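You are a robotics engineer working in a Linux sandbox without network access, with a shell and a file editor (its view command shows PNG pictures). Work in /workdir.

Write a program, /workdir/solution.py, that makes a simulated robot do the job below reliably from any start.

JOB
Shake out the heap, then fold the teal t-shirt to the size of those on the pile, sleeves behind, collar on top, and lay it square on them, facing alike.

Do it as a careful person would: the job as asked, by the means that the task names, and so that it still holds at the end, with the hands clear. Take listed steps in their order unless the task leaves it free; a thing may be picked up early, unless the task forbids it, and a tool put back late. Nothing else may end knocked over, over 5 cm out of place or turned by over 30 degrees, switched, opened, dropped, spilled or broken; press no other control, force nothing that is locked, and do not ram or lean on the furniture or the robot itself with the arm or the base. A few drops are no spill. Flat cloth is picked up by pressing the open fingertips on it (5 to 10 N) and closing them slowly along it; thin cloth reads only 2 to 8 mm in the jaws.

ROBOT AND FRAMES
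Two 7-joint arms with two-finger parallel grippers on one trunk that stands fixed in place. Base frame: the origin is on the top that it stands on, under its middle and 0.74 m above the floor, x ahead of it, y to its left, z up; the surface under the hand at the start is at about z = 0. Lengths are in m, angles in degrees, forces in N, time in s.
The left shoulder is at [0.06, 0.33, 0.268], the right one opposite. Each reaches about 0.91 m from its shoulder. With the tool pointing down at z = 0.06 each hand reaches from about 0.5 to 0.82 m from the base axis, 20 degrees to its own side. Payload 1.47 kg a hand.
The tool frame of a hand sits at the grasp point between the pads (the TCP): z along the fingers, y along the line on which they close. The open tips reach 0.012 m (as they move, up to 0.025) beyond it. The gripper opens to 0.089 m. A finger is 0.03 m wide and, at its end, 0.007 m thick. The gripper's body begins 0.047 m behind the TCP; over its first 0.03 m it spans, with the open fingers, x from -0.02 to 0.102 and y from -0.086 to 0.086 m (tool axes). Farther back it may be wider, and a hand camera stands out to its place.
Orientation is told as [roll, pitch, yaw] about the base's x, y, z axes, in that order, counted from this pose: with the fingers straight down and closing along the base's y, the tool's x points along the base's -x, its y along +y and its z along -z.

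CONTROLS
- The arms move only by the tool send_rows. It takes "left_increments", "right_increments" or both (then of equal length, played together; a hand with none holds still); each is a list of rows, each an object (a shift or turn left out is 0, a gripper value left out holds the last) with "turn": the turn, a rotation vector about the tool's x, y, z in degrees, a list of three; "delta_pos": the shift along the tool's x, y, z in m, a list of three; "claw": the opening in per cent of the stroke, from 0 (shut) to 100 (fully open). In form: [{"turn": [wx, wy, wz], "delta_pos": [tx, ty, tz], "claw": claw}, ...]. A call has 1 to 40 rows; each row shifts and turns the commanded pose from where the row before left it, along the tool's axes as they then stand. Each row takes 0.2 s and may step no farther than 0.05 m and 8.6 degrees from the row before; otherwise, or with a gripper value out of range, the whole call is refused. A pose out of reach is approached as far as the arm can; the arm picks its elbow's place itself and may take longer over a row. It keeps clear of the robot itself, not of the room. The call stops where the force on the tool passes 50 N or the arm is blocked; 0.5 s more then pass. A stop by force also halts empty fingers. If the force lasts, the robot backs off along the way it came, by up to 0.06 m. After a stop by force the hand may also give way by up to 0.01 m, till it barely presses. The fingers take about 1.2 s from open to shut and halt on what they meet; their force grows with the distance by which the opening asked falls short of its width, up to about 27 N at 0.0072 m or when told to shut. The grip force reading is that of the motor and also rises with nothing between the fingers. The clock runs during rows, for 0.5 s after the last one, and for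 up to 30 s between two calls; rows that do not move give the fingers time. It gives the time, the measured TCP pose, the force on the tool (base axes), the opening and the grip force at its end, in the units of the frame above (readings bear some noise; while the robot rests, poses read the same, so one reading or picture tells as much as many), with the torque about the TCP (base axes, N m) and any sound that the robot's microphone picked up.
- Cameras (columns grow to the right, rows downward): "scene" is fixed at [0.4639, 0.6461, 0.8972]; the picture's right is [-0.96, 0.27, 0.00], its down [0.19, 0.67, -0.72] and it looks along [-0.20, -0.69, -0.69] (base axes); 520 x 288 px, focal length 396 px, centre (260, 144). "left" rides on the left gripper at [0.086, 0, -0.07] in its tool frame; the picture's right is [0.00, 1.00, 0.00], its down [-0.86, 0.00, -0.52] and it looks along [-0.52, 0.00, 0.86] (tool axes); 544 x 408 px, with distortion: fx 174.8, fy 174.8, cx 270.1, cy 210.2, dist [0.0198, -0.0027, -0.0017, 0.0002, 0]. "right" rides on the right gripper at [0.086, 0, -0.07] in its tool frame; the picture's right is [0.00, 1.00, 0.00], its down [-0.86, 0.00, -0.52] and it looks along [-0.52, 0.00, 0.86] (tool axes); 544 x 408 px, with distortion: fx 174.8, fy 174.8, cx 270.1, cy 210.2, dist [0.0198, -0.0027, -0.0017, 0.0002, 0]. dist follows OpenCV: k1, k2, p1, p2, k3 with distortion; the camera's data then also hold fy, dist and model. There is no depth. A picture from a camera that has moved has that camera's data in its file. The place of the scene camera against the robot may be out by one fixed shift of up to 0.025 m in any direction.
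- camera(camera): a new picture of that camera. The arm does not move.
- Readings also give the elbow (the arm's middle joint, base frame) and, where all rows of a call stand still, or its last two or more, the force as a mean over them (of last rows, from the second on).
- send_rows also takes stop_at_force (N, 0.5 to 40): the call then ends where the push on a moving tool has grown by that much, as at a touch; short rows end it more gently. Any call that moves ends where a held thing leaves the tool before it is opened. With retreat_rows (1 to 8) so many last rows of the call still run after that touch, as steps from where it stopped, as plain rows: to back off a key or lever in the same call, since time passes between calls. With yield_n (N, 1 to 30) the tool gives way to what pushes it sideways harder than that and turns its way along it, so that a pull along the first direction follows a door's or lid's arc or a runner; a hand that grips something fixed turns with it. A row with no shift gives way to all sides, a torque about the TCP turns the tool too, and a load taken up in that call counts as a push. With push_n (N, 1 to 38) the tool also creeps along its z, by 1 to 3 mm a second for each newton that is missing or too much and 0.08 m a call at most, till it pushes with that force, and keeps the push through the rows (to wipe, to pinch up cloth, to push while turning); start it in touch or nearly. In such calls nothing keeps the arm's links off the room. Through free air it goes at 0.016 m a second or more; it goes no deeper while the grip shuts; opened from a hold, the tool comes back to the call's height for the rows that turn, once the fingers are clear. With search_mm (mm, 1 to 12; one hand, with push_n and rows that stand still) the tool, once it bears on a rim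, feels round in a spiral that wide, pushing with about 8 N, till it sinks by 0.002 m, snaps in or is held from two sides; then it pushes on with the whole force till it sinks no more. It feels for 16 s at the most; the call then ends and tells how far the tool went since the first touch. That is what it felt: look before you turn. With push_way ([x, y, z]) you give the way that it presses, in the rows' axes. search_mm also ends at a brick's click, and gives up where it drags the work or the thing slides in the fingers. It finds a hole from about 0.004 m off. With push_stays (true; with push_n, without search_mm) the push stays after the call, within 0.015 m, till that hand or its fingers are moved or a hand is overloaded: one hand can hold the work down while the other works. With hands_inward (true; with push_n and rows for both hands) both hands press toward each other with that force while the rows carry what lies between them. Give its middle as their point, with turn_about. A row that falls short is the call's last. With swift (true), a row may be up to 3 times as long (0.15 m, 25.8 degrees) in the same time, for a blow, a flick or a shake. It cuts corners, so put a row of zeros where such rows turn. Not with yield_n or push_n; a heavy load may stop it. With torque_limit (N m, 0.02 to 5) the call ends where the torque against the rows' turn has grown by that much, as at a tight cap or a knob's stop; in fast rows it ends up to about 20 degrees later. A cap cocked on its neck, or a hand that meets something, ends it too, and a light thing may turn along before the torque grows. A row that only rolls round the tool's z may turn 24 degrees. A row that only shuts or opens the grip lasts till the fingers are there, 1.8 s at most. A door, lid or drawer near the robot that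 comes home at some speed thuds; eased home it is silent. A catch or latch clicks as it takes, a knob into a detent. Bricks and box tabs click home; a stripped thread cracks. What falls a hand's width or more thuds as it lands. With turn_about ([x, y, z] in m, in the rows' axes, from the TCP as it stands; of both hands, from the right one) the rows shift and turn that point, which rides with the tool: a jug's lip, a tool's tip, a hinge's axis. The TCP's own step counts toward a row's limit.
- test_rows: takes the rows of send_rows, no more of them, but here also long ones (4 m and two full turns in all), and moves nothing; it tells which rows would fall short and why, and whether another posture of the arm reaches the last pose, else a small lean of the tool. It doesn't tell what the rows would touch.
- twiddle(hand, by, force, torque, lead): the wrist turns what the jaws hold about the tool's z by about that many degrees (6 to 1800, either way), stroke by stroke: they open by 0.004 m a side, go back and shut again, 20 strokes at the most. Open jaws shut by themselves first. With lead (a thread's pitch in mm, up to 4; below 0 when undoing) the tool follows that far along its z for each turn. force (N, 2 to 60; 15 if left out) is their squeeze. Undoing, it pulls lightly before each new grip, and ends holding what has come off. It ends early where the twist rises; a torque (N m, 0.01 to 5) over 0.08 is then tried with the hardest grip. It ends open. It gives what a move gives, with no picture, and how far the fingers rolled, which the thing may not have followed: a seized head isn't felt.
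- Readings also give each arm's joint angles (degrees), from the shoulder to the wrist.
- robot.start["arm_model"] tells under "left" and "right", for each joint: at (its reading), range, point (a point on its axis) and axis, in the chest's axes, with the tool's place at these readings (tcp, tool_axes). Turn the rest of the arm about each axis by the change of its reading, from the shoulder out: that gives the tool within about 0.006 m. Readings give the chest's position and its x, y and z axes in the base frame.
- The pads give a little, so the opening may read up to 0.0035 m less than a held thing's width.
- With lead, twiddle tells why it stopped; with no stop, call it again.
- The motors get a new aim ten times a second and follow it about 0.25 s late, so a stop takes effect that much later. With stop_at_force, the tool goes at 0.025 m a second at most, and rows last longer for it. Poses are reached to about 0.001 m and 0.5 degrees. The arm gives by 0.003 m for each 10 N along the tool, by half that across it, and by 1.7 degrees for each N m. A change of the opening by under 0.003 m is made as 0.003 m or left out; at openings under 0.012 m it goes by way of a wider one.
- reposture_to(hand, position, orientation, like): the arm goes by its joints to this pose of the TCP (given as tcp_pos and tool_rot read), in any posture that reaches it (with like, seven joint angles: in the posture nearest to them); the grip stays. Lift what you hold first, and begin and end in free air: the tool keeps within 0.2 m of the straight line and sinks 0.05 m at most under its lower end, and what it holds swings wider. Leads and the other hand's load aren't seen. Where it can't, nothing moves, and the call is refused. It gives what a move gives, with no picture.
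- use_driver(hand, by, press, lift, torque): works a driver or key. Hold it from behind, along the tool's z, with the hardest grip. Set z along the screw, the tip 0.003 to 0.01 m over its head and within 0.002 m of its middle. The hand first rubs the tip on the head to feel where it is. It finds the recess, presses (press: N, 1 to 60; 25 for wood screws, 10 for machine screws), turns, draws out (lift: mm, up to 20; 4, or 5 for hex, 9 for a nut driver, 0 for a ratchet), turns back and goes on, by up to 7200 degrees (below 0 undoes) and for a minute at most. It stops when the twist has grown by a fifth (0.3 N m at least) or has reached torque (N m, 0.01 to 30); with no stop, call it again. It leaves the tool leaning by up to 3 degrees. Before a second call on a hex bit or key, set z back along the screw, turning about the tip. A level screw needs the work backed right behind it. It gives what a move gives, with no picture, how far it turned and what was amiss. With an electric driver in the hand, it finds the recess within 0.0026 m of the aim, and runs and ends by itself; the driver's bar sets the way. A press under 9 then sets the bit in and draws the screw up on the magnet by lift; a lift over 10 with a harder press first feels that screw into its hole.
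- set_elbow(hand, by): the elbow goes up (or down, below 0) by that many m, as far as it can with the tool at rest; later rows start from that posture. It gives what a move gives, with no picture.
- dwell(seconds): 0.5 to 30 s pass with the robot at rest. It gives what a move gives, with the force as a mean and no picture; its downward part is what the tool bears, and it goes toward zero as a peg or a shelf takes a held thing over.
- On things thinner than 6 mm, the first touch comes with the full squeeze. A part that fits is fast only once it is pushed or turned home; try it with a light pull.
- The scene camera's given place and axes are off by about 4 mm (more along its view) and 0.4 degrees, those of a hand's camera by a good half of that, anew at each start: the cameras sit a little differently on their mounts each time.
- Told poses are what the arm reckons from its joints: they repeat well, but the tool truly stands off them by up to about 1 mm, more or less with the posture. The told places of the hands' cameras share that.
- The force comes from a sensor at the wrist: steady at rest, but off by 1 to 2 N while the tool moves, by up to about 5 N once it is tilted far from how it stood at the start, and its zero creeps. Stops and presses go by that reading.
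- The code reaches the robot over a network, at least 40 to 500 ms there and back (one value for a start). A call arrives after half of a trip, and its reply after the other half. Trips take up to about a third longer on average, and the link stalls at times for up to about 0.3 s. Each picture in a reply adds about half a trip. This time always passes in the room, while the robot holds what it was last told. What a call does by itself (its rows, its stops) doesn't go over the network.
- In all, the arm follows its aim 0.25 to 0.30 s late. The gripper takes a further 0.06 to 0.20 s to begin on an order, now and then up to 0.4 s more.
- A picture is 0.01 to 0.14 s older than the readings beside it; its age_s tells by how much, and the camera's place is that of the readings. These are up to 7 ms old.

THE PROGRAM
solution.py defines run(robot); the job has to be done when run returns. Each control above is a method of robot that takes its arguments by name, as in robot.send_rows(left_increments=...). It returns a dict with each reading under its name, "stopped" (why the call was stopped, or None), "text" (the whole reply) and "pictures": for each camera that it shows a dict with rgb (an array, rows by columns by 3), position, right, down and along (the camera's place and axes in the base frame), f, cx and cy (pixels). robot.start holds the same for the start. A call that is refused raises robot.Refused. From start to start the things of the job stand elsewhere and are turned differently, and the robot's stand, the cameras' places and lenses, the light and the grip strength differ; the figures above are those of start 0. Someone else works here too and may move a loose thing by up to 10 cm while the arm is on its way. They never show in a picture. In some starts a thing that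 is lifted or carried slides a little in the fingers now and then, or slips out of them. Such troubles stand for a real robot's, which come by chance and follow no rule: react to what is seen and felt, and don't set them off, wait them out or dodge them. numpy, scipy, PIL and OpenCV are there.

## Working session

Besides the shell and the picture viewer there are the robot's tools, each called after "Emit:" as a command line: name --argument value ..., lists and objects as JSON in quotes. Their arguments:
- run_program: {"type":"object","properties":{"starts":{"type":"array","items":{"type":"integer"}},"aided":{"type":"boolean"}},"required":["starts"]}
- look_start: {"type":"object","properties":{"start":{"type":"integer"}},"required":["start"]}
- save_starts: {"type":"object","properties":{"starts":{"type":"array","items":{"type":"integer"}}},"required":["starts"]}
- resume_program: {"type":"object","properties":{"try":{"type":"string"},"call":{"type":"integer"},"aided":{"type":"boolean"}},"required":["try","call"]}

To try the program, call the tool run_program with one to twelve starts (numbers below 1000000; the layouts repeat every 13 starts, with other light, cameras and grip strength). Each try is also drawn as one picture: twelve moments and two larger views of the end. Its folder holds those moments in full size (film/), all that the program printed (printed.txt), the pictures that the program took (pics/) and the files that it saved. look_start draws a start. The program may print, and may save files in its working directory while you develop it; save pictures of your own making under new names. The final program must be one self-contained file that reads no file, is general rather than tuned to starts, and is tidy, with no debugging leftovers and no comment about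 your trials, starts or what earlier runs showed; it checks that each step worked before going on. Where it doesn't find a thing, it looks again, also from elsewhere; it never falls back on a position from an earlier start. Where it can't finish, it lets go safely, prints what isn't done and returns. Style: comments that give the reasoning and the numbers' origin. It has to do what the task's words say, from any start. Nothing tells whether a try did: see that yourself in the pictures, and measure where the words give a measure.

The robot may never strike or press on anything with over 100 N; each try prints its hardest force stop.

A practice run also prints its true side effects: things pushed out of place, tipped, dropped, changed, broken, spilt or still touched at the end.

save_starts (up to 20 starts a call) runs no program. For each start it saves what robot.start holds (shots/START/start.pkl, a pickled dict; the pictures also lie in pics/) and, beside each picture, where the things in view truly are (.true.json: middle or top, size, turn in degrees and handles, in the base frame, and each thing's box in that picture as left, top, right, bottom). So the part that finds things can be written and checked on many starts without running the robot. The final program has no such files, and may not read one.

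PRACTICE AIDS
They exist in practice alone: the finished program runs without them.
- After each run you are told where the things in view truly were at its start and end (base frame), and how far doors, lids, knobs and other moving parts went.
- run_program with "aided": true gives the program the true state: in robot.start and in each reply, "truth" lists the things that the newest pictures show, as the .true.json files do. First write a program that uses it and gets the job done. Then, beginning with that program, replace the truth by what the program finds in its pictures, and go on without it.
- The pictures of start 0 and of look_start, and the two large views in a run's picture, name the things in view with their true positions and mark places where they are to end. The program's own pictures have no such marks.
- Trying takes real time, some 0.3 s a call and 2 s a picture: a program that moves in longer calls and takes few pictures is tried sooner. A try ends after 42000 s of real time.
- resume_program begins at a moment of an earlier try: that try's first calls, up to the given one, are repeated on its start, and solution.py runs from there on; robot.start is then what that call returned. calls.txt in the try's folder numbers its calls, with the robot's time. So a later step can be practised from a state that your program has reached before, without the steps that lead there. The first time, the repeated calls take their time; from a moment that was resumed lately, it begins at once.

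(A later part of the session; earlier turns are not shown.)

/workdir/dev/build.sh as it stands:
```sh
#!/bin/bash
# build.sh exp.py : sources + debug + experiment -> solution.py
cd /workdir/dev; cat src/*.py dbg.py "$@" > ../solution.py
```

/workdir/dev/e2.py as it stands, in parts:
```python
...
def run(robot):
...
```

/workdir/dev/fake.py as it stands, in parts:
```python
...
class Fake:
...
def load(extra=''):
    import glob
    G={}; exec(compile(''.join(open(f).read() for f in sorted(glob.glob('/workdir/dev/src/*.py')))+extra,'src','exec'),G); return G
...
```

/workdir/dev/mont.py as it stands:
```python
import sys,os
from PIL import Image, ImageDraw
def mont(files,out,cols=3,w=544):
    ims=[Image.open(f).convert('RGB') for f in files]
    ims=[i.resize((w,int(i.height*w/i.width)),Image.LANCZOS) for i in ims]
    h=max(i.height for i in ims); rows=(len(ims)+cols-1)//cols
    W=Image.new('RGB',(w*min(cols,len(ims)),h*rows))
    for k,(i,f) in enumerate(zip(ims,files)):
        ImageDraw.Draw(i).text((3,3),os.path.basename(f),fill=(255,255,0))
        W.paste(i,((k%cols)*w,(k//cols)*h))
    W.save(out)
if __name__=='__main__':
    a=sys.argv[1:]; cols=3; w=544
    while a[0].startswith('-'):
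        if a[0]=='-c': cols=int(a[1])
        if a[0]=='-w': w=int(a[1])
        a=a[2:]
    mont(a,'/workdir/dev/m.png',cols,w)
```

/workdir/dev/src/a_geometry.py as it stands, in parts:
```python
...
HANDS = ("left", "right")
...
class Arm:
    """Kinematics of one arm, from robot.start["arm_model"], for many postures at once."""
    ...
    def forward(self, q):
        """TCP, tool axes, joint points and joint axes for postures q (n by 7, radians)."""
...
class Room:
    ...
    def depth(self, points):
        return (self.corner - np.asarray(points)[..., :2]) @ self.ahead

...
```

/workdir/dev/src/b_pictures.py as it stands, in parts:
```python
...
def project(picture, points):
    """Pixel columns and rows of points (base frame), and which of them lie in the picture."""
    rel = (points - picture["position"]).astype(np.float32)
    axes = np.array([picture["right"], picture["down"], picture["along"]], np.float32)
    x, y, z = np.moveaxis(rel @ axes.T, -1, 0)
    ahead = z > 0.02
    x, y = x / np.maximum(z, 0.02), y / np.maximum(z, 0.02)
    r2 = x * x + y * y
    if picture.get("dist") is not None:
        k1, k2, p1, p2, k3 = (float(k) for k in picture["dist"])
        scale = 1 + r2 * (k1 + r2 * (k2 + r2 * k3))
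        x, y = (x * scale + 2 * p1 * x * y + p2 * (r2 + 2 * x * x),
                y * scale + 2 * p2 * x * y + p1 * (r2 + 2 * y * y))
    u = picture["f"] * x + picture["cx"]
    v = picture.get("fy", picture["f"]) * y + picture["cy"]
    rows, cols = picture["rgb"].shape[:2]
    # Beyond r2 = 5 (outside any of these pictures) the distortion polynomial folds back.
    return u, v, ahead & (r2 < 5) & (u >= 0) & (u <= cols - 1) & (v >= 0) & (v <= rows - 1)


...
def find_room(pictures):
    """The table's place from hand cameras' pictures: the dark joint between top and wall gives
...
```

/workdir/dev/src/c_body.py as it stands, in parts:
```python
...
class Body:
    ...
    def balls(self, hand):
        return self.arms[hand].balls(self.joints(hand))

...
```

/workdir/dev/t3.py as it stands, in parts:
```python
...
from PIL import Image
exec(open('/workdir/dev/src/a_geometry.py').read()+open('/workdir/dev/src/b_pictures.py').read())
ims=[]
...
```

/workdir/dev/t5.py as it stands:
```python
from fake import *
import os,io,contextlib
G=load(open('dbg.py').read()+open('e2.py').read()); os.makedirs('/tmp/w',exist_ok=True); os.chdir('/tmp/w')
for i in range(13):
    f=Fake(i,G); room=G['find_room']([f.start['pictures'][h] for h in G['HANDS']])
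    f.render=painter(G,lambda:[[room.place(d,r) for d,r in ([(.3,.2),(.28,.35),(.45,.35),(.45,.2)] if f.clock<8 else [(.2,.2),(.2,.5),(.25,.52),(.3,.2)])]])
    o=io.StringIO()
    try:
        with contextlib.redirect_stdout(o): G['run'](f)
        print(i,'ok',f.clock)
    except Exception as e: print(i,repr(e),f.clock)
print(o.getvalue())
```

View /workdir/dev/m.png

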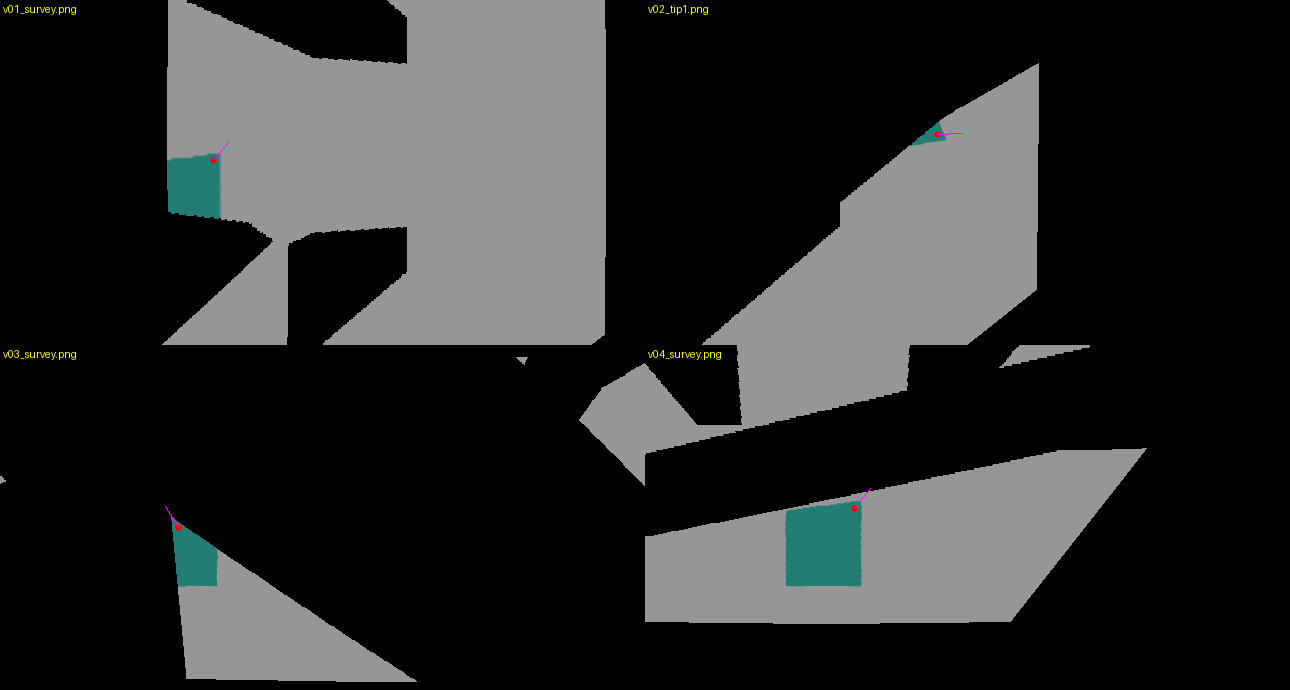

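```bash
cd /workdir/dev; python3 - <<'EOF'
p='src/b_pictures.py'; s=open(p).read()
s=s.replace("""    r2 = x * x + y * y
    if picture""","""    # Far outside the picture the distortion polynomial would fold back, so r2 is capped.
    r2 = np.minimum(x * x + y * y, 5)
    if picture""")
s=s.replace("""    # Beyond r2 = 5 (outside any of these pictures) the distortion polynomial folds back.
    return u, v, ahead & (r2 < 5) & (u >= 0)""","""    return u, v, ahead & (u >= 0)""")
open(p,'w').write(s)
EOF
rm /tmp/w/*; time python3 t5.py;  python3 mont.py -c 3 -w 500 /tmp/w/v0[1-9]*.png
```

```text
0 ok 43.2
1 ok 43.0
2 Failure('the arms have no room for a move (-0.007 m)') 25.000000000000004
3 Failure('the arms have no room for trailing (-0.010 m)') 13.600000000000001
4 ok 43.4
5 ok 42.6
6 ok 44.400000000000006
7 ok 43.2
8 Failure('the arms have no room for lifting (-0.008 m)') 8.8
9 ok 42.400000000000006
10 ok 43.400000000000006
11 ok 42.800000000000004
12 ok 42.800000000000004
room [0.43759132 0.45028306] 8.0
[1] t=2.4 real=25 | L [0.16, 0.134, 0.3] F[0.0, 0.0, 0.0] g89.0 | R [0.24, -0.365, 0.268] F[0.0, 0.0, 0.0] g89.0
[2] cam left
[3] cam right
    view v32_survey
[4] t=4.4 real=25 | L [0.192, 0.075, 0.034] F[0.0, 0.0, 0.0] g55.0
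[5] t=5.4 real=25 | L [0.192, 0.075, 0.023] F[0.0, 0.0, 0.0] g55.0
[6] t=7.6 real=25 | L [0.192, 0.075, 0.023] F[0.0, 0.0, 0.0] g4.0
[7] t=8.4 real=25 | L [0.192, 0.075, 0.023] F[0.0, 0.0, 0.0] g4.0
[8] t=11.2 real=26 | L [0.237, -0.063, 0.58] F[0.0, 0.0, 0.0] g4.0
[9] t=13.2 real=26 | L [0.237, -0.063, 0.58] F[0.0, 0.0, 0.0] g4.0
[10] cam scene
[11] t=16.2 real=26 | L [0.253, 0.323, 0.2] F[0.0, 0.0, 0.0] g4.0
[12] t=18.4 real=26 | R [0.298, -0.012, 0.281] F[0.0, 0.0, 0.0] g89.0
[13] cam right
    view v33_tip1
[14] t=20.4 real=26 | R [0.271, -0.083, 0.034] F[0.0, 0.0, 0.0] g55.0
[15] t=21.4 real=26 | R [0.271, -0.083, 0.023] F[0.0, 0.0, 0.0] g55.0
[16] t=23.6 real=26 | R [0.271, -0.083, 0.023] F[0.0, 0.0, 0.0] g4.0
[17] t=24.4 real=26 | R [0.271, -0.083, 0.023] F[0.0, 0.0, 0.0] g4.0
[18] t=25.2 real=26 | L [0.253, 0.323, 0.2] F[0.0, 0.0, 0.0] g89.0
[19] t=26.6 real=26 | L [0.289, 0.429, 0.3] F[0.0, 0.0, 0.0] g89.0
[20] t=29.6 real=27 | R [0.225, 0.168, 0.58] F[0.0, 0.0, 0.0] g4.0
[21] t=31.6 real=27 | R [0.225, 0.168, 0.58] F[0.0, 0.0, 0.0] g4.0
[22] cam scene
[23] t=34.6 real=27 | R [0.337, -0.271, 0.2] F[0.0, 0.0, 0.0] g4.0
[24] t=36.6 real=27 | L [0.272, 0.172, 0.281] F[0.0, 0.0, 0.0] g89.0
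[25] cam left
    view v34_tip2
[26] t=38.8 real=27 | L [0.221, 0.204, 0.038] F[0.0, 0.0, 0.0] g55.0
[27] t=39.8 real=27 | L [0.221, 0.204, 0.027] F[0.0, 0.0, 0.0] g55.0
[28] t=42.0 real=27 | L [0.221, 0.204, 0.027] F[0.0, 0.0, 0.0] g4.0
[29] t=42.8 real=27 | L [0.221, 0.204, 0.027] F[0.0, 0.0, 0.0] g4.0

real	0m27.484s
user	0m24.708s
sys	0m3.096s
```

View /workdir/dev/m.png

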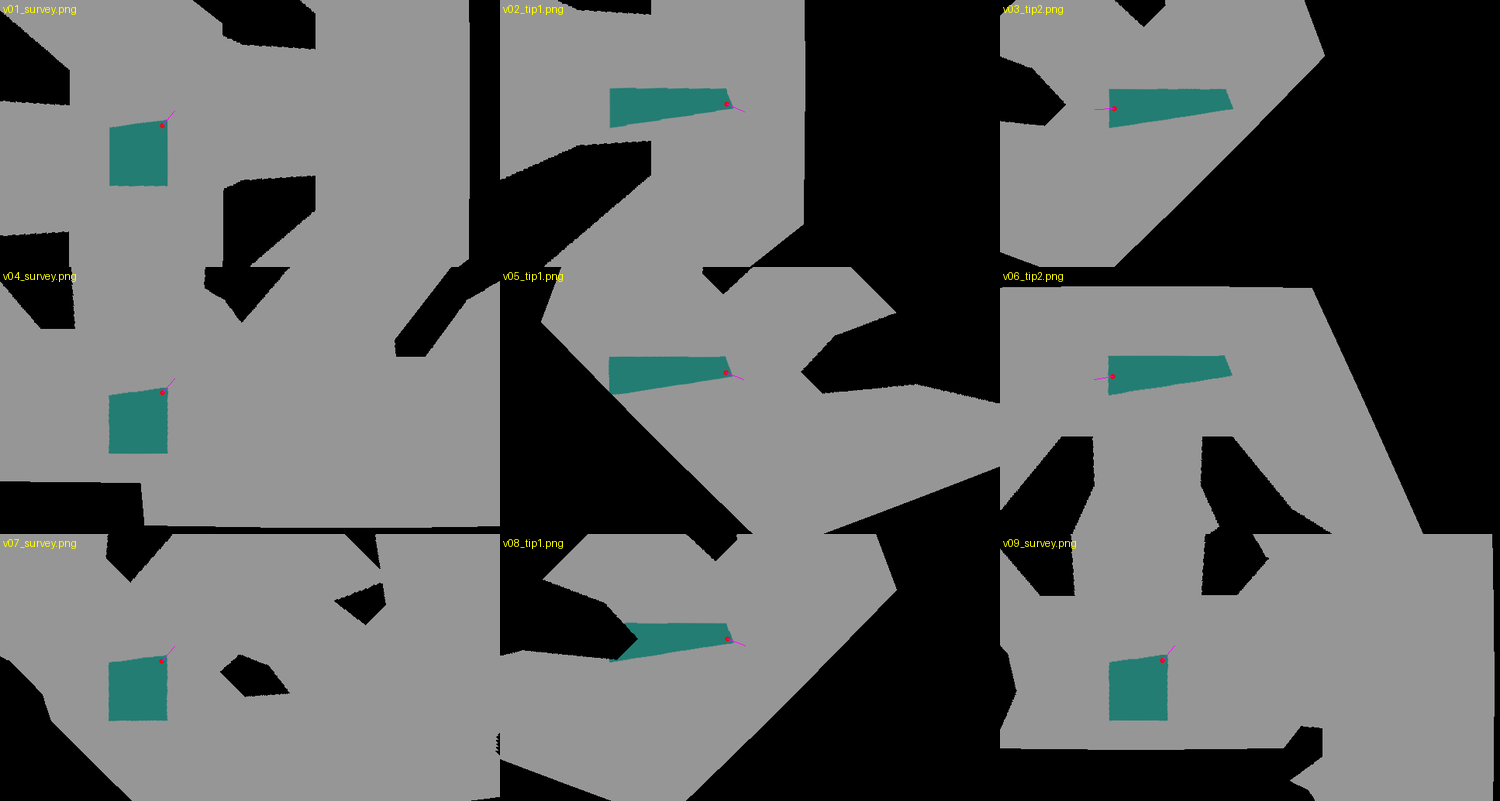

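```bash
cd /workdir/dev; ./build.sh e2.py
```

```text
(no output)
```

Emit:
run_program --starts '[0,7,9,6]' --aided true

```text
start 0: the program crashed; ended at 25 s after 13 calls; force stops 0; side effects: child tee is still touched; picture: runs/004_start0/film.png
truly, at the start (base frame, m): teal t-shirt middle [0.168, 0.09, 0.032], its own corners (two of the hem, then the upper outer ends) [[0.254, 0.09, 0.002], [0.175, 0.084, 0.001], [0.137, 0.195, 0.001], [0.211, 0.007, 0.001]], the middle of its top edge [0.084, 0.132, 0.002], 20% lying open
truly, at the end (base frame, m): teal t-shirt middle [0.355, 0.279, 0.097], its own corners (two of the hem, then the upper outer ends) [[0.379, 0.274, 0.005], [0.351, 0.283, 0.002], [0.277, 0.194, 0.002], [0.352, 0.245, 0.154]], the middle of its top edge [0.404, 0.303, 0.023], 14% lying open
room [0.56475746 0.3211931 ] -9.5
[1] t=2.8 real=5 | L [0.118, 0.104, 0.299] F[0.2, 0.1, 0.1] g88.8 | R [0.155, -0.548, 0.3] F[0.3, 0.1, 0.0] g88.8
[2] cam left
[3] cam right
    view v01_survey
[4] t=6.3 real=19 | L [0.234, 0.035, 0.035] F[0.3, 0.6, 0.4] g54.7
[5] t=7.4 real=34 | L [0.236, 0.033, 0.026] F[-2.1, 2.3, 16.3] g56.9
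[6] t=11.6 real=125 | L [0.236, 0.033, 0.031] F[-1.7, 0.0, 8.0] g8.4
[7] t=12.5 real=148 | L [0.236, 0.033, 0.031] F[-1.5, -0.2, 7.9] g8.4
[8] t=16.3 real=228 | L [0.217, -0.11, 0.578] F[-0.2, 0.0, -0.3] g7.7
    hung corners [[0.294, -0.1, 0.446], [0.304, -0.038, 0.362], [0.203, -0.046, 0.305], [0.256, -0.124, 0.565]] neck [0.319, -0.075, 0.448] open 0.12 top 0.619
[9] t=18.4 real=277 | L [0.218, -0.11, 0.578] F[0.5, -0.1, -0.6] g7.7
[10] cam scene
    shaken corners [[0.277, -0.089, 0.436], [0.273, -0.042, 0.344], [0.194, -0.066, 0.299], [0.257, -0.123, 0.565]] neck [0.304, -0.067, 0.437] open 0.12 top 0.612
[11] t=21.8 real=340 | L [0.35, 0.256, 0.2] F[0.2, 0.1, -0.2] g7.7
    trailed corners [[0.379, 0.275, 0.005], [0.351, 0.283, 0.002], [0.277, 0.194, 0.002], [0.352, 0.245, 0.154]] neck [0.404, 0.304, 0.023] open 0.15 top 0.224
[12] t=24.4 real=396 | R [0.315, -0.142, 0.302] F[-0.1, -0.2, 0.0] g88.8
[13] cam right
    view v02_tip1
Traceback (most recent call last):
  File "solution.py", line 694, in run
    pinch(b,'right',g,across(out))
    ~~~~~^^^^^^^^^^^^^^^^^^^^^^^^^
  File "solution.py", line 656, in pinch
    w=b.plan({h:routes},{h:np.array(costs)},'a pinch')[h]
      ~~~~~~^^^^^^^^^^^^^^^^^^^^^^^^^^^^^^^^^^^^^^^^^^
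  File "solution.py", line 394, in plan
    raise Failure(f"the arms have no room for {what} ({margin:.3f} m)")
<run_path>.Failure: the arms have no room for a pinch (-0.007 m)

start 7: the program crashed; ended at 27 s after 13 calls; force stops 0; side effects: child tee is still touched; picture: runs/004_start7/film.png
truly, at the start (base frame, m): teal t-shirt middle [0.199, 0.461, 0.032], its own corners (two of the hem, then the upper outer ends) [[0.21, 0.504, 0.001], [0.227, 0.454, 0.002], [0.207, 0.348, 0.001], [0.146, 0.501, 0.001]], the middle of its top edge [0.195, 0.426, 0.044], 20% lying open; folded teal t-shirt middle [0.277, -0.131, 0.039], turned -65.0 degrees; folded teal t-shirt middle [0.283, -0.131, 0.018], turned -67.0 degrees; display board middle [0.28, -0.127, 0.004], turned -66.0 degrees
truly, at the end (base frame, m): teal t-shirt middle [0.381, 0.621, 0.087], its own corners (two of the hem, then the upper outer ends) [[0.42, 0.57, 0.088], [0.412, 0.574, 0.116], [0.386, 0.554, 0.072], [0.36, 0.506, 0.006]], the middle of its top edge [0.375, 0.621, 0.106], 17% lying open; folded teal t-shirt middle [0.277, -0.131, 0.039], turned -65.0 degrees; folded teal t-shirt middle [0.283, -0.131, 0.018], turned -67.0 degrees; display board middle [0.28, -0.127, 0.004], turned -66.0 degrees
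room [0.56149911 0.72084308] -2.0
[1] t=2.4 real=5 | L [0.233, 0.457, 0.3] F[-0.3, -0.4, 0.2] g88.8 | R [0.316, -0.081, 0.268] F[0.2, 0.0, -1.4] g88.8
[2] cam left
[3] cam right
    view v01_survey
[4] t=6.9 real=21 | L [0.291, 0.428, 0.037] F[0.0, -0.4, -0.2] g54.8
[5] t=8.2 real=35 | L [0.291, 0.426, 0.027] F[-0.6, 0.6, 2.1] g55.2
[6] t=12.6 real=112 | L [0.293, 0.427, 0.03] F[-0.9, 1.1, 8.7] g7.2
[7] t=13.7 real=132 | L [0.293, 0.427, 0.03] F[-0.9, 1.1, 8.6] g7.2
[8] t=17.6 real=196 | L [0.275, 0.253, 0.579] F[-0.1, -0.2, -0.9] g6.7
    hung corners [[0.346, 0.193, 0.474], [0.337, 0.195, 0.502], [0.363, 0.173, 0.49], [0.279, 0.211, 0.244]] neck [0.264, 0.207, 0.491] open 0.11 top 0.609
[9] t=19.9 real=228 | L [0.276, 0.253, 0.579] F[-0.3, 0.0, -0.1] g6.7
[10] cam scene
    shaken corners [[0.345, 0.198, 0.469], [0.337, 0.206, 0.499], [0.36, 0.177, 0.481], [0.276, 0.218, 0.24]] neck [0.265, 0.211, 0.489] open 0.11 top 0.609
[11] t=23.9 real=294 | L [0.359, 0.627, 0.198] F[-0.1, 0.0, -0.2] g6.7
    trailed corners [[0.421, 0.57, 0.089], [0.413, 0.574, 0.117], [0.388, 0.553, 0.073], [0.36, 0.506, 0.007]] neck [0.375, 0.62, 0.106] open 0.17 top 0.217
[12] t=26.6 real=329 | R [0.339, 0.196, 0.28] F[-0.3, 0.2, -0.5] g88.8
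[13] cam right
    view v02_tip1
Traceback (most recent call last):
  File "solution.py", line 694, in run
    pinch(b,'right',g,across(out))
    ~~~~~^^^^^^^^^^^^^^^^^^^^^^^^^
  File "solution.py", line 656, in pinch
    w=b.plan({h:routes},{h:np.array(costs)},'a pinch')[h]
      ~~~~~~^^^^^^^^^^^^^^^^^^^^^^^^^^^^^^^^^^^^^^^^^^
  File "solution.py", line 394, in plan
    raise Failure(f"the arms have no room for {what} ({margin:.3f} m)")
<run_path>.Failure: the arms have no room for a pinch (-1.356 m)

start 9: the program ran to its end; ended at 60 s after 29 calls; force stops 0; side effects: child tee is still touched; picture: runs/004_start9/film.png
truly, at the start (base frame, m): teal t-shirt middle [0.115, 0.14, 0.032], its own corners (two of the hem, then the upper outer ends) [[0.12, 0.184, 0.001], [0.145, 0.137, 0.002], [0.139, 0.029, 0.001], [0.057, 0.172, 0.001]], the middle of its top edge [0.116, 0.105, 0.044], 20% lying open; folded teal t-shirt middle [0.303, -0.394, 0.039], turned -67.0 degrees; folded teal t-shirt middle [0.31, -0.387, 0.018], turned -68.0 degrees; display board middle [0.305, -0.391, 0.004], turned -67.0 degrees
truly, at the end (base frame, m): teal t-shirt middle [0.287, -0.116, 0.051], its own corners (two of the hem, then the upper outer ends) [[0.294, -0.082, 0.002], [0.239, -0.001, 0.002], [0.306, 0.015, 0.0], [0.316, -0.27, 0.173]], the middle of its top edge [0.367, -0.184, 0.033], 29% lying open; folded teal t-shirt middle [0.303, -0.394, 0.039], turned -67.0 degrees; folded teal t-shirt middle [0.31, -0.387, 0.018], turned -68.0 degrees; display board middle [0.305, -0.391, 0.004], turned -67.0 degrees
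9] F[-0.3, 1.3, 7.9] g8.0
[8] t=14.2 real=164 | L [0.221, -0.058, 0.578] F[1.0, 0.3, -0.3] g7.6
    hung corners [[0.269, -0.051, 0.457], [0.288, -0.079, 0.471], [0.311, -0.106, 0.455], [0.207, -0.043, 0.256]] neck [0.208, -0.09, 0.488] open 0.12 top 0.59
[9] t=16.3 real=194 | L [0.221, -0.058, 0.579] F[0.9, 0.1, -0.1] g7.6
[10] cam scene
    shaken corners [[0.264, -0.047, 0.451], [0.287, -0.075, 0.47], [0.292, -0.108, 0.441], [0.198, -0.053, 0.244]] neck [0.209, -0.09, 0.49] open 0.11 top 0.591
[11] t=19.1 real=244 | L [0.247, 0.326, 0.199] F[0.2, -0.1, -0.5] g7.2
    trailed corners [[0.233, 0.329, 0.079], [0.272, 0.319, 0.097], [0.292, 0.321, 0.062], [0.167, 0.174, 0.001]] neck [0.247, 0.255, 0.145] open 0.16 top 0.214
[12] t=21.8 real=290 | R [0.283, -0.011, 0.279] F[0.0, -0.1, -0.2] g88.8
[13] cam right
    view v02_tip1
[14] t=26.6 real=367 | R [0.165, 0.176, 0.034] F[-0.2, -0.6, -0.2] g54.8
[15] t=27.6 real=387 | R [0.163, 0.176, 0.025] F[0.1, -0.8, 3.6] g55.2
[16] t=31.6 real=461 | R [0.165, 0.178, 0.028] F[1.9, -0.5, 8.2] g5.2
[17] t=32.3 real=482 | R [0.165, 0.178, 0.028] F[1.8, -0.5, 8.1] g5.2
[18] t=34.3 real=515 | L [0.248, 0.326, 0.2] F[0.4, 0.4, 0.2] g88.8
[19] t=35.7 real=534 | L [0.287, 0.431, 0.3] F[0.1, 0.2, 0.2] g88.8
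[20] t=39.2 real=594 | R [0.215, 0.173, 0.576] F[0.7, 0.0, -0.7] g4.8
    hung corners [[0.276, 0.153, 0.307], [0.206, 0.148, 0.159], [0.297, 0.255, 0.222], [0.233, 0.193, 0.576]] neck [0.281, 0.164, 0.46] open 0.13 top 0.61
[21] t=41.3 real=626 | R [0.215, 0.173, 0.576] F[0.7, -0.4, -0.7] g4.8
[22] cam scene
    shaken corners [[0.263, 0.156, 0.303], [0.203, 0.155, 0.153], [0.281, 0.225, 0.216], [0.233, 0.192, 0.576]] neck [0.286, 0.161, 0.463] open 0.12 top 0.611
[23] t=44.4 real=677 | R [0.316, -0.272, 0.199] F[0.4, -0.3, 0.0] g4.8
    trailed corners [[0.29, -0.077, 0.006], [0.237, -0.002, 0.002], [0.324, 0.016, 0.001], [0.316, -0.271, 0.173]] neck [0.363, -0.181, 0.033] open 0.29 top 0.208
[24] t=46.5 real=709 | L [0.214, 0.186, 0.281] F[0.1, 0.3, 0.1] g88.8
[25] cam left
    view v03_tip2
[26] t=49.4 real=758 | L [0.304, 0.024, 0.034] F[0.4, 0.1, 0.4] g54.8
[27] t=50.4 real=773 | L [0.306, 0.024, 0.024] F[0.6, 0.9, 4.5] g54.8
[28] t=59.0 real=928 | L [0.306, 0.023, 0.027] F[2.2, 0.0, 7.0] g6.0
[29] t=59.8 real=951 | L [0.306, 0.023, 0.027] F[2.1, 0.0, 7.0] g6.0
    end corners [[0.294, -0.082, 0.002], [0.239, -0.001, 0.002], [0.306, 0.015, 0.0], [0.316, -0.27, 0.173]] neck [0.367, -0.184, 0.033] open 0.29 top 0.208

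start 6: the program crashed; ended at 2 s after 1 calls; force stops 0; side effects: none; picture: runs/004_start6/film.png
truly, at the start (base frame, m): teal t-shirt middle [0.115, 0.116, 0.032], its own corners (two of the hem, then the upper outer ends) [[0.196, 0.147, 0.002], [0.124, 0.113, 0.001], [0.049, 0.203, 0.001], [0.185, 0.054, 0.001]], the middle of its top edge [0.022, 0.126, 0.002], 20% lying open; folded teal t-shirt middle [0.334, -0.499, 0.039], turned -89.0 degrees; folded teal t-shirt middle [0.342, -0.504, 0.018], turned -90.0 degrees; display board middle [0.338, -0.497, 0.004], turned -90.0 degrees
truly, at the end (base frame, m): teal t-shirt middle [0.115, 0.116, 0.032], its own corners (two of the hem, then the upper outer ends) [[0.196, 0.147, 0.002], [0.124, 0.113, 0.001], [0.049, 0.203, 0.001], [0.185, 0.054, 0.001]], the middle of its top edge [0.022, 0.126, 0.002], 20% lying open; folded teal t-shirt middle [0.334, -0.499, 0.039], turned -89.0 degrees; folded teal t-shirt middle [0.342, -0.504, 0.018], turned -90.0 degrees; display board middle [0.338, -0.497, 0.004], turned -90.0 degrees
room [0.40056575 0.46712212] 11.25
[1] t=1.9 real=5 | L [0.388, -0.042, 0.335] F[-0.1, 0.0, 0.0] g88.7 | R [0.403, -0.488, 0.299] F[-0.1, -0.2, -0.3] g88.7 STOP stopped in row 3 (left hand): the arm was blocked (forearm on something outside); the commanded pose is now the measured one ## the left forearm leant on something, up to 37 N
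Traceback (most recent call last):
  File "solution.py", line 685, in run
    shots=look(b,eyes,{'left':grid_points(room,.15,.5,.1,.45),'right':grid_points(room,.1,.58,.72,1.1)})
  File "solution.py", line 642, in look
    b.go(b.plan(routes,costs,'a look'),{h:STROKE for h in want},speed=0.5)
    ~~~~^^^^^^^^^^^^^^^^^^^^^^^^^^^^^^^^^^^^^^^^^^^^^^^^^^^^^^^^^^^^^^^^^^
  File "solution.py", line 447, in go
    raise Failure(stopped)
<run_path>.Failure: stopped in row 3 (left hand): the arm was blocked (forearm on something outside); the commanded pose is now the measured one
```

```bash
cd /workdir/runs; ls; for d in 00[4-7]*; do echo == $d; cut -c1-210 $d/printed.txt; done
```

```text
002_start7
003_start2
004_start0
004_start6
004_start7
004_start9
== 004_start0
room [0.56475746 0.3211931 ] -9.5
[1] t=2.8 real=5 | L [0.118, 0.104, 0.299] F[0.2, 0.1, 0.1] g88.8 | R [0.155, -0.548, 0.3] F[0.3, 0.1, 0.0] g88.8
[2] cam left
[3] cam right
    view v01_survey
[4] t=6.3 real=19 | L [0.234, 0.035, 0.035] F[0.3, 0.6, 0.4] g54.7
[5] t=7.4 real=34 | L [0.236, 0.033, 0.026] F[-2.1, 2.3, 16.3] g56.9
[6] t=11.6 real=125 | L [0.236, 0.033, 0.031] F[-1.7, 0.0, 8.0] g8.4
[7] t=12.5 real=148 | L [0.236, 0.033, 0.031] F[-1.5, -0.2, 7.9] g8.4
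[8] t=16.3 real=228 | L [0.217, -0.11, 0.578] F[-0.2, 0.0, -0.3] g7.7
    hung corners [[0.294, -0.1, 0.446], [0.304, -0.038, 0.362], [0.203, -0.046, 0.305], [0.256, -0.124, 0.565]] neck [0.319, -0.075, 0.448] open 0.12 top 0.619
[9] t=18.4 real=277 | L [0.218, -0.11, 0.578] F[0.5, -0.1, -0.6] g7.7
[10] cam scene
    shaken corners [[0.277, -0.089, 0.436], [0.273, -0.042, 0.344], [0.194, -0.066, 0.299], [0.257, -0.123, 0.565]] neck [0.304, -0.067, 0.437] open 0.12 top 0.612
[11] t=21.8 real=340 | L [0.35, 0.256, 0.2] F[0.2, 0.1, -0.2] g7.7
    trailed corners [[0.379, 0.275, 0.005], [0.351, 0.283, 0.002], [0.277, 0.194, 0.002], [0.352, 0.245, 0.154]] neck [0.404, 0.304, 0.023] open 0.15 top 0.224
[12] t=24.4 real=396 | R [0.315, -0.142, 0.302] F[-0.1, -0.2, 0.0] g88.8
[13] cam right
    view v02_tip1
Traceback (most recent call last):
  File "solution.py", line 694, in run
    pinch(b,'right',g,across(out))
    ~~~~~^^^^^^^^^^^^^^^^^^^^^^^^^
  File "solution.py", line 656, in pinch
    w=b.plan({h:routes},{h:np.array(costs)},'a pinch')[h]
      ~~~~~~^^^^^^^^^^^^^^^^^^^^^^^^^^^^^^^^^^^^^^^^^^
  File "solution.py", line 394, in plan
    raise Failure(f"the arms have no room for {what} ({margin:.3f} m)")
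<run_path>.Failure: the arms have no room for a pinch (-0.007 m)
== 004_start6
room [0.40056575 0.46712212] 11.25
[1] t=1.9 real=5 | L [0.388, -0.042, 0.335] F[-0.1, 0.0, 0.0] g88.7 | R [0.403, -0.488, 0.299] F[-0.1, -0.2, -0.3] g88.7 STOP stopped in row 3 (left hand): the arm was blocked (forearm on something outside); th
Traceback (most recent call last):
  File "solution.py", line 685, in run
    shots=look(b,eyes,{'left':grid_points(room,.15,.5,.1,.45),'right':grid_points(room,.1,.58,.72,1.1)})
  File "solution.py", line 642, in look
    b.go(b.plan(routes,costs,'a look'),{h:STROKE for h in want},speed=0.5)
    ~~~~^^^^^^^^^^^^^^^^^^^^^^^^^^^^^^^^^^^^^^^^^^^^^^^^^^^^^^^^^^^^^^^^^^
  File "solution.py", line 447, in go
    raise Failure(stopped)
<run_path>.Failure: stopped in row 3 (left hand): the arm was blocked (forearm on something outside); the commanded pose is now the measured one
== 004_start7
room [0.56149911 0.72084308] -2.0
[1] t=2.4 real=5 | L [0.233, 0.457, 0.3] F[-0.3, -0.4, 0.2] g88.8 | R [0.316, -0.081, 0.268] F[0.2, 0.0, -1.4] g88.8
[2] cam left
[3] cam right
    view v01_survey
[4] t=6.9 real=21 | L [0.291, 0.428, 0.037] F[0.0, -0.4, -0.2] g54.8
[5] t=8.2 real=35 | L [0.291, 0.426, 0.027] F[-0.6, 0.6, 2.1] g55.2
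[6] t=12.6 real=112 | L [0.293, 0.427, 0.03] F[-0.9, 1.1, 8.7] g7.2
[7] t=13.7 real=132 | L [0.293, 0.427, 0.03] F[-0.9, 1.1, 8.6] g7.2
[8] t=17.6 real=196 | L [0.275, 0.253, 0.579] F[-0.1, -0.2, -0.9] g6.7
    hung corners [[0.346, 0.193, 0.474], [0.337, 0.195, 0.502], [0.363, 0.173, 0.49], [0.279, 0.211, 0.244]] neck [0.264, 0.207, 0.491] open 0.11 top 0.609
[9] t=19.9 real=228 | L [0.276, 0.253, 0.579] F[-0.3, 0.0, -0.1] g6.7
[10] cam scene
    shaken corners [[0.345, 0.198, 0.469], [0.337, 0.206, 0.499], [0.36, 0.177, 0.481], [0.276, 0.218, 0.24]] neck [0.265, 0.211, 0.489] open 0.11 top 0.609
[11] t=23.9 real=294 | L [0.359, 0.627, 0.198] F[-0.1, 0.0, -0.2] g6.7
    trailed corners [[0.421, 0.57, 0.089], [0.413, 0.574, 0.117], [0.388, 0.553, 0.073], [0.36, 0.506, 0.007]] neck [0.375, 0.62, 0.106] open 0.17 top 0.217
[12] t=26.6 real=329 | R [0.339, 0.196, 0.28] F[-0.3, 0.2, -0.5] g88.8
[13] cam right
    view v02_tip1
Traceback (most recent call last):
  File "solution.py", line 694, in run
    pinch(b,'right',g,across(out))
    ~~~~~^^^^^^^^^^^^^^^^^^^^^^^^^
  File "solution.py", line 656, in pinch
    w=b.plan({h:routes},{h:np.array(costs)},'a pinch')[h]
      ~~~~~~^^^^^^^^^^^^^^^^^^^^^^^^^^^^^^^^^^^^^^^^^^
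  File "solution.py", line 394, in plan
    raise Failure(f"the arms have no room for {what} ({margin:.3f} m)")
<run_path>.Failure: the arms have no room for a pinch (-1.356 m)
== 004_start9
room [0.43617351 0.44725124] 6.5
[1] t=2.1 real=5 | L [0.162, 0.039, 0.3] F[0.1, -0.1, -0.1] g88.8 | R [0.335, -0.581, 0.268] F[-0.2, 0.0, -0.1] g88.8
[2] cam left
[3] cam right
    view v01_survey
[4] t=5.2 real=15 | L [0.214, 0.123, 0.034] F[0.1, 0.3, 0.2] g54.8
[5] t=6.1 real=28 | L [0.216, 0.122, 0.026] F[-0.6, 1.7, 8.8] g55.6
[6] t=9.9 real=84 | L [0.217, 0.122, 0.029] F[-0.3, 1.1, 7.9] g8.0
[7] t=10.7 real=103 | L [0.217, 0.122, 0.029] F[-0.3, 1.3, 7.9] g8.0
[8] t=14.2 real=164 | L [0.221, -0.058, 0.578] F[1.0, 0.3, -0.3] g7.6
    hung corners [[0.269, -0.051, 0.457], [0.288, -0.079, 0.471], [0.311, -0.106, 0.455], [0.207, -0.043, 0.256]] neck [0.208, -0.09, 0.488] open 0.12 top 0.59
[9] t=16.3 real=194 | L [0.221, -0.058, 0.579] F[0.9, 0.1, -0.1] g7.6
[10] cam scene
    shaken corners [[0.264, -0.047, 0.451], [0.287, -0.075, 0.47], [0.292, -0.108, 0.441], [0.198, -0.053, 0.244]] neck [0.209, -0.09, 0.49] open 0.11 top 0.591
[11] t=19.1 real=244 | L [0.247, 0.326, 0.199] F[0.2, -0.1, -0.5] g7.2
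    trailed corners [[0.233, 0.329, 0.079], [0.272, 0.319, 0.097], [0.292, 0.321, 0.062], [0.167, 0.174, 0.001]] neck [0.247, 0.255, 0.145] open 0.16 top 0.214
[12] t=21.8 real=290 | R [0.283, -0.011, 0.279] F[0.0, -0.1, -0.2] g88.8
[13] cam right
    view v02_tip1
[14] t=26.6 real=367 | R [0.165, 0.176, 0.034] F[-0.2, -0.6, -0.2] g54.8
[15] t=27.6 real=387 | R [0.163, 0.176, 0.025] F[0.1, -0.8, 3.6] g55.2
[16] t=31.6 real=461 | R [0.165, 0.178, 0.028] F[1.9, -0.5, 8.2] g5.2
[17] t=32.3 real=482 | R [0.165, 0.178, 0.028] F[1.8, -0.5, 8.1] g5.2
[18] t=34.3 real=515 | L [0.248, 0.326, 0.2] F[0.4, 0.4, 0.2] g88.8
[19] t=35.7 real=534 | L [0.287, 0.431, 0.3] F[0.1, 0.2, 0.2] g88.8
[20] t=39.2 real=594 | R [0.215, 0.173, 0.576] F[0.7, 0.0, -0.7] g4.8
    hung corners [[0.276, 0.153, 0.307], [0.206, 0.148, 0.159], [0.297, 0.255, 0.222], [0.233, 0.193, 0.576]] neck [0.281, 0.164, 0.46] open 0.13 top 0.61
[21] t=41.3 real=626 | R [0.215, 0.173, 0.576] F[0.7, -0.4, -0.7] g4.8
[22] cam scene
    shaken corners [[0.263, 0.156, 0.303], [0.203, 0.155, 0.153], [0.281, 0.225, 0.216], [0.233, 0.192, 0.576]] neck [0.286, 0.161, 0.463] open 0.12 top 0.611
[23] t=44.4 real=677 | R [0.316, -0.272, 0.199] F[0.4, -0.3, 0.0] g4.8
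    trailed corners [[0.29, -0.077, 0.006], [0.237, -0.002, 0.002], [0.324, 0.016, 0.001], [0.316, -0.271, 0.173]] neck [0.363, -0.181, 0.033] open 0.29 top 0.208
[24] t=46.5 real=709 | L [0.214, 0.186, 0.281] F[0.1, 0.3, 0.1] g88.8
[25] cam left
    view v03_tip2
[26] t=49.4 real=758 | L [0.304, 0.024, 0.034] F[0.4, 0.1, 0.4] g54.8
[27] t=50.4 real=773 | L [0.306, 0.024, 0.024] F[0.6, 0.9, 4.5] g54.8
[28] t=59.0 real=928 | L [0.306, 0.023, 0.027] F[2.2, 0.0, 7.0] g6.0
[29] t=59.8 real=951 | L [0.306, 0.023, 0.027] F[2.1, 0.0, 7.0] g6.0
    end corners [[0.294, -0.082, 0.002], [0.239, -0.001, 0.002], [0.306, 0.015, 0.0], [0.316, -0.27, 0.173]] neck [0.367, -0.184, 0.033] open 0.29 top 0.208
```

```bash
cd /workdir
ls runs/004_start9 runs/004_start9/pics; python3 dev/mont.py -c 3 -w 600 runs/004_start9/v0*.png runs/004_start0/v0*.png runs/004_start7/v0*.png runs/004_start9/pics/*scene.png | tail -1
```

```text
runs/004_start9:
calls.txt
film
film.png
pics
printed.txt
solution.py
v01_survey.pkl
v01_survey.png
v02_tip1.pkl
v02_tip1.png
v03_tip2.pkl
v03_tip2.png

runs/004_start9/pics:
000_left.json
000_left.png
000_right.json
000_right.png
000_scene.json
000_scene.png
002_left.json
002_left.png
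003_right.json
003_right.png
013_scene.json
013_scene.png
017_right.json
017_right.png
029_scene.json
029_scene.png
033_left.json
033_left.png
```

View /workdir/dev/m.png

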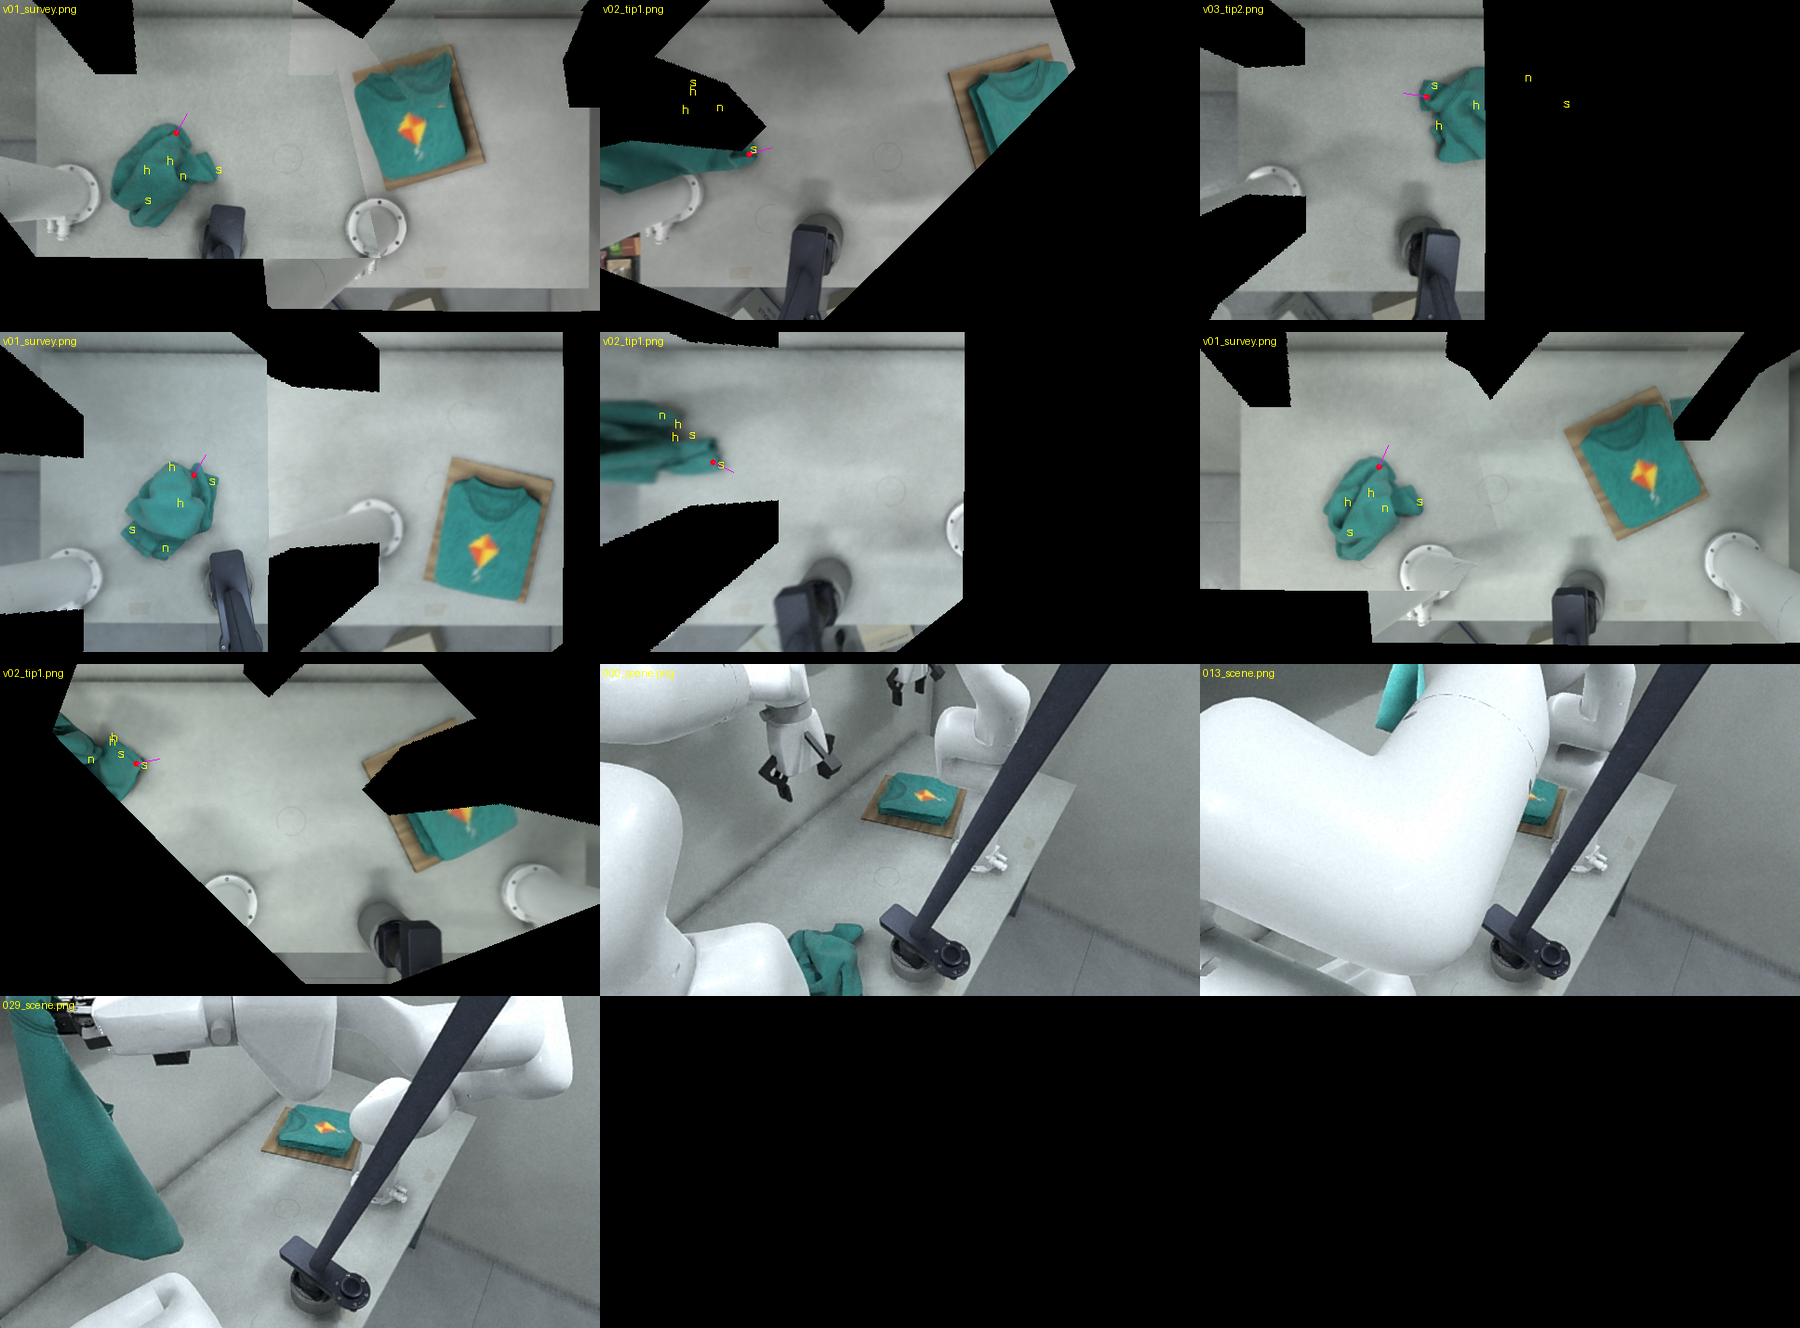

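View /workdir/runs/004_start9/film.png

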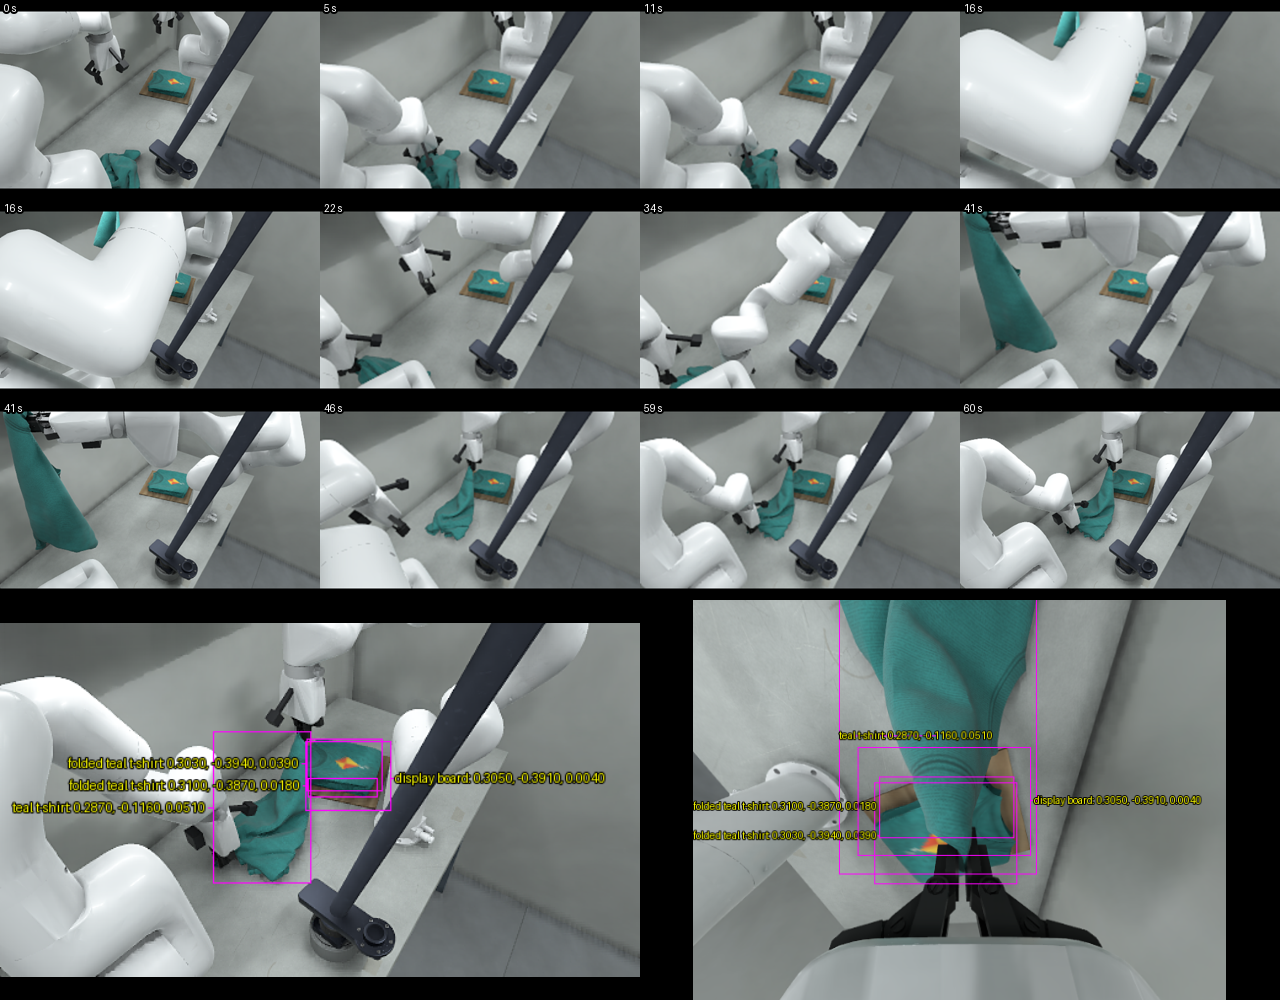

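```bash
cd /workdir/dev; cat > t6.py <<'EOF'
from fake import *
from PIL import Image
G=load(); globals().update(G)
ims=[]
for i in (0,6,10,1,11,7):
    f=Fake(i,G); p=f.start['pictures']['scene']; im=cv2.resize(p['rgb'],None,fx=1.5,fy=1.5)
    for h in HANDS:
        B=f.arms[h].balls(f.q[h])
        m=np.zeros(im.shape[:2],np.uint8)
        for c,r in zip(B,Arm.RADII):
            z=(c-p['position'])@p['along']
            if z<0.1: continue
            u,v,_=project(p,c); d=np.linalg.norm(c-p['position'])
            cv2.circle(im,(int(u*1.5),int(v*1.5)),int(1.5*p['f']*r/z*np.sqrt(d/z)),(255,0,0) if h=='left' else (0,0,255),1)
    ims.append(im)
Image.fromarray(np.vstack([np.hstack(ims[j:j+2]) for j in range(0,6,2)])).save('m.png')
f=Fake(6,G); room=find_room([f.start['pictures'][h] for h in HANDS]); B=f.arms['left'].balls(f.q['left'])
print(np.column_stack([room.depth(B),room.run(B),B[:,2],Arm.RADII])[:11].round(3)); print(f.arms['left'].forward(f.q['left'][None])[3].round(2))
EOF
python3 t6.py
```

```text
[[0.361 0.068 0.268 0.085]
 [0.279 0.05  0.389 0.06 ]
 [0.23  0.039 0.461 0.06 ]
 [0.191 0.084 0.512 0.08 ]
 [0.145 0.113 0.577 0.05 ]
 [0.137 0.198 0.578 0.05 ]
 [0.129 0.284 0.58  0.05 ]
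 [0.123 0.352 0.581 0.05 ]
 [0.117 0.42  0.583 0.055]
 [0.11  0.496 0.591 0.045]
 [0.11  0.496 0.536 0.045]]
[[[ 0.    0.   -1.  ]
  [-0.4   0.92  0.  ]
  [-0.52 -0.23 -0.82]
  [ 0.79  0.22 -0.57]
  [-0.28  0.96 -0.02]
  [ 0.96  0.28  0.  ]
  [-0.   -0.    1.  ]]]
```

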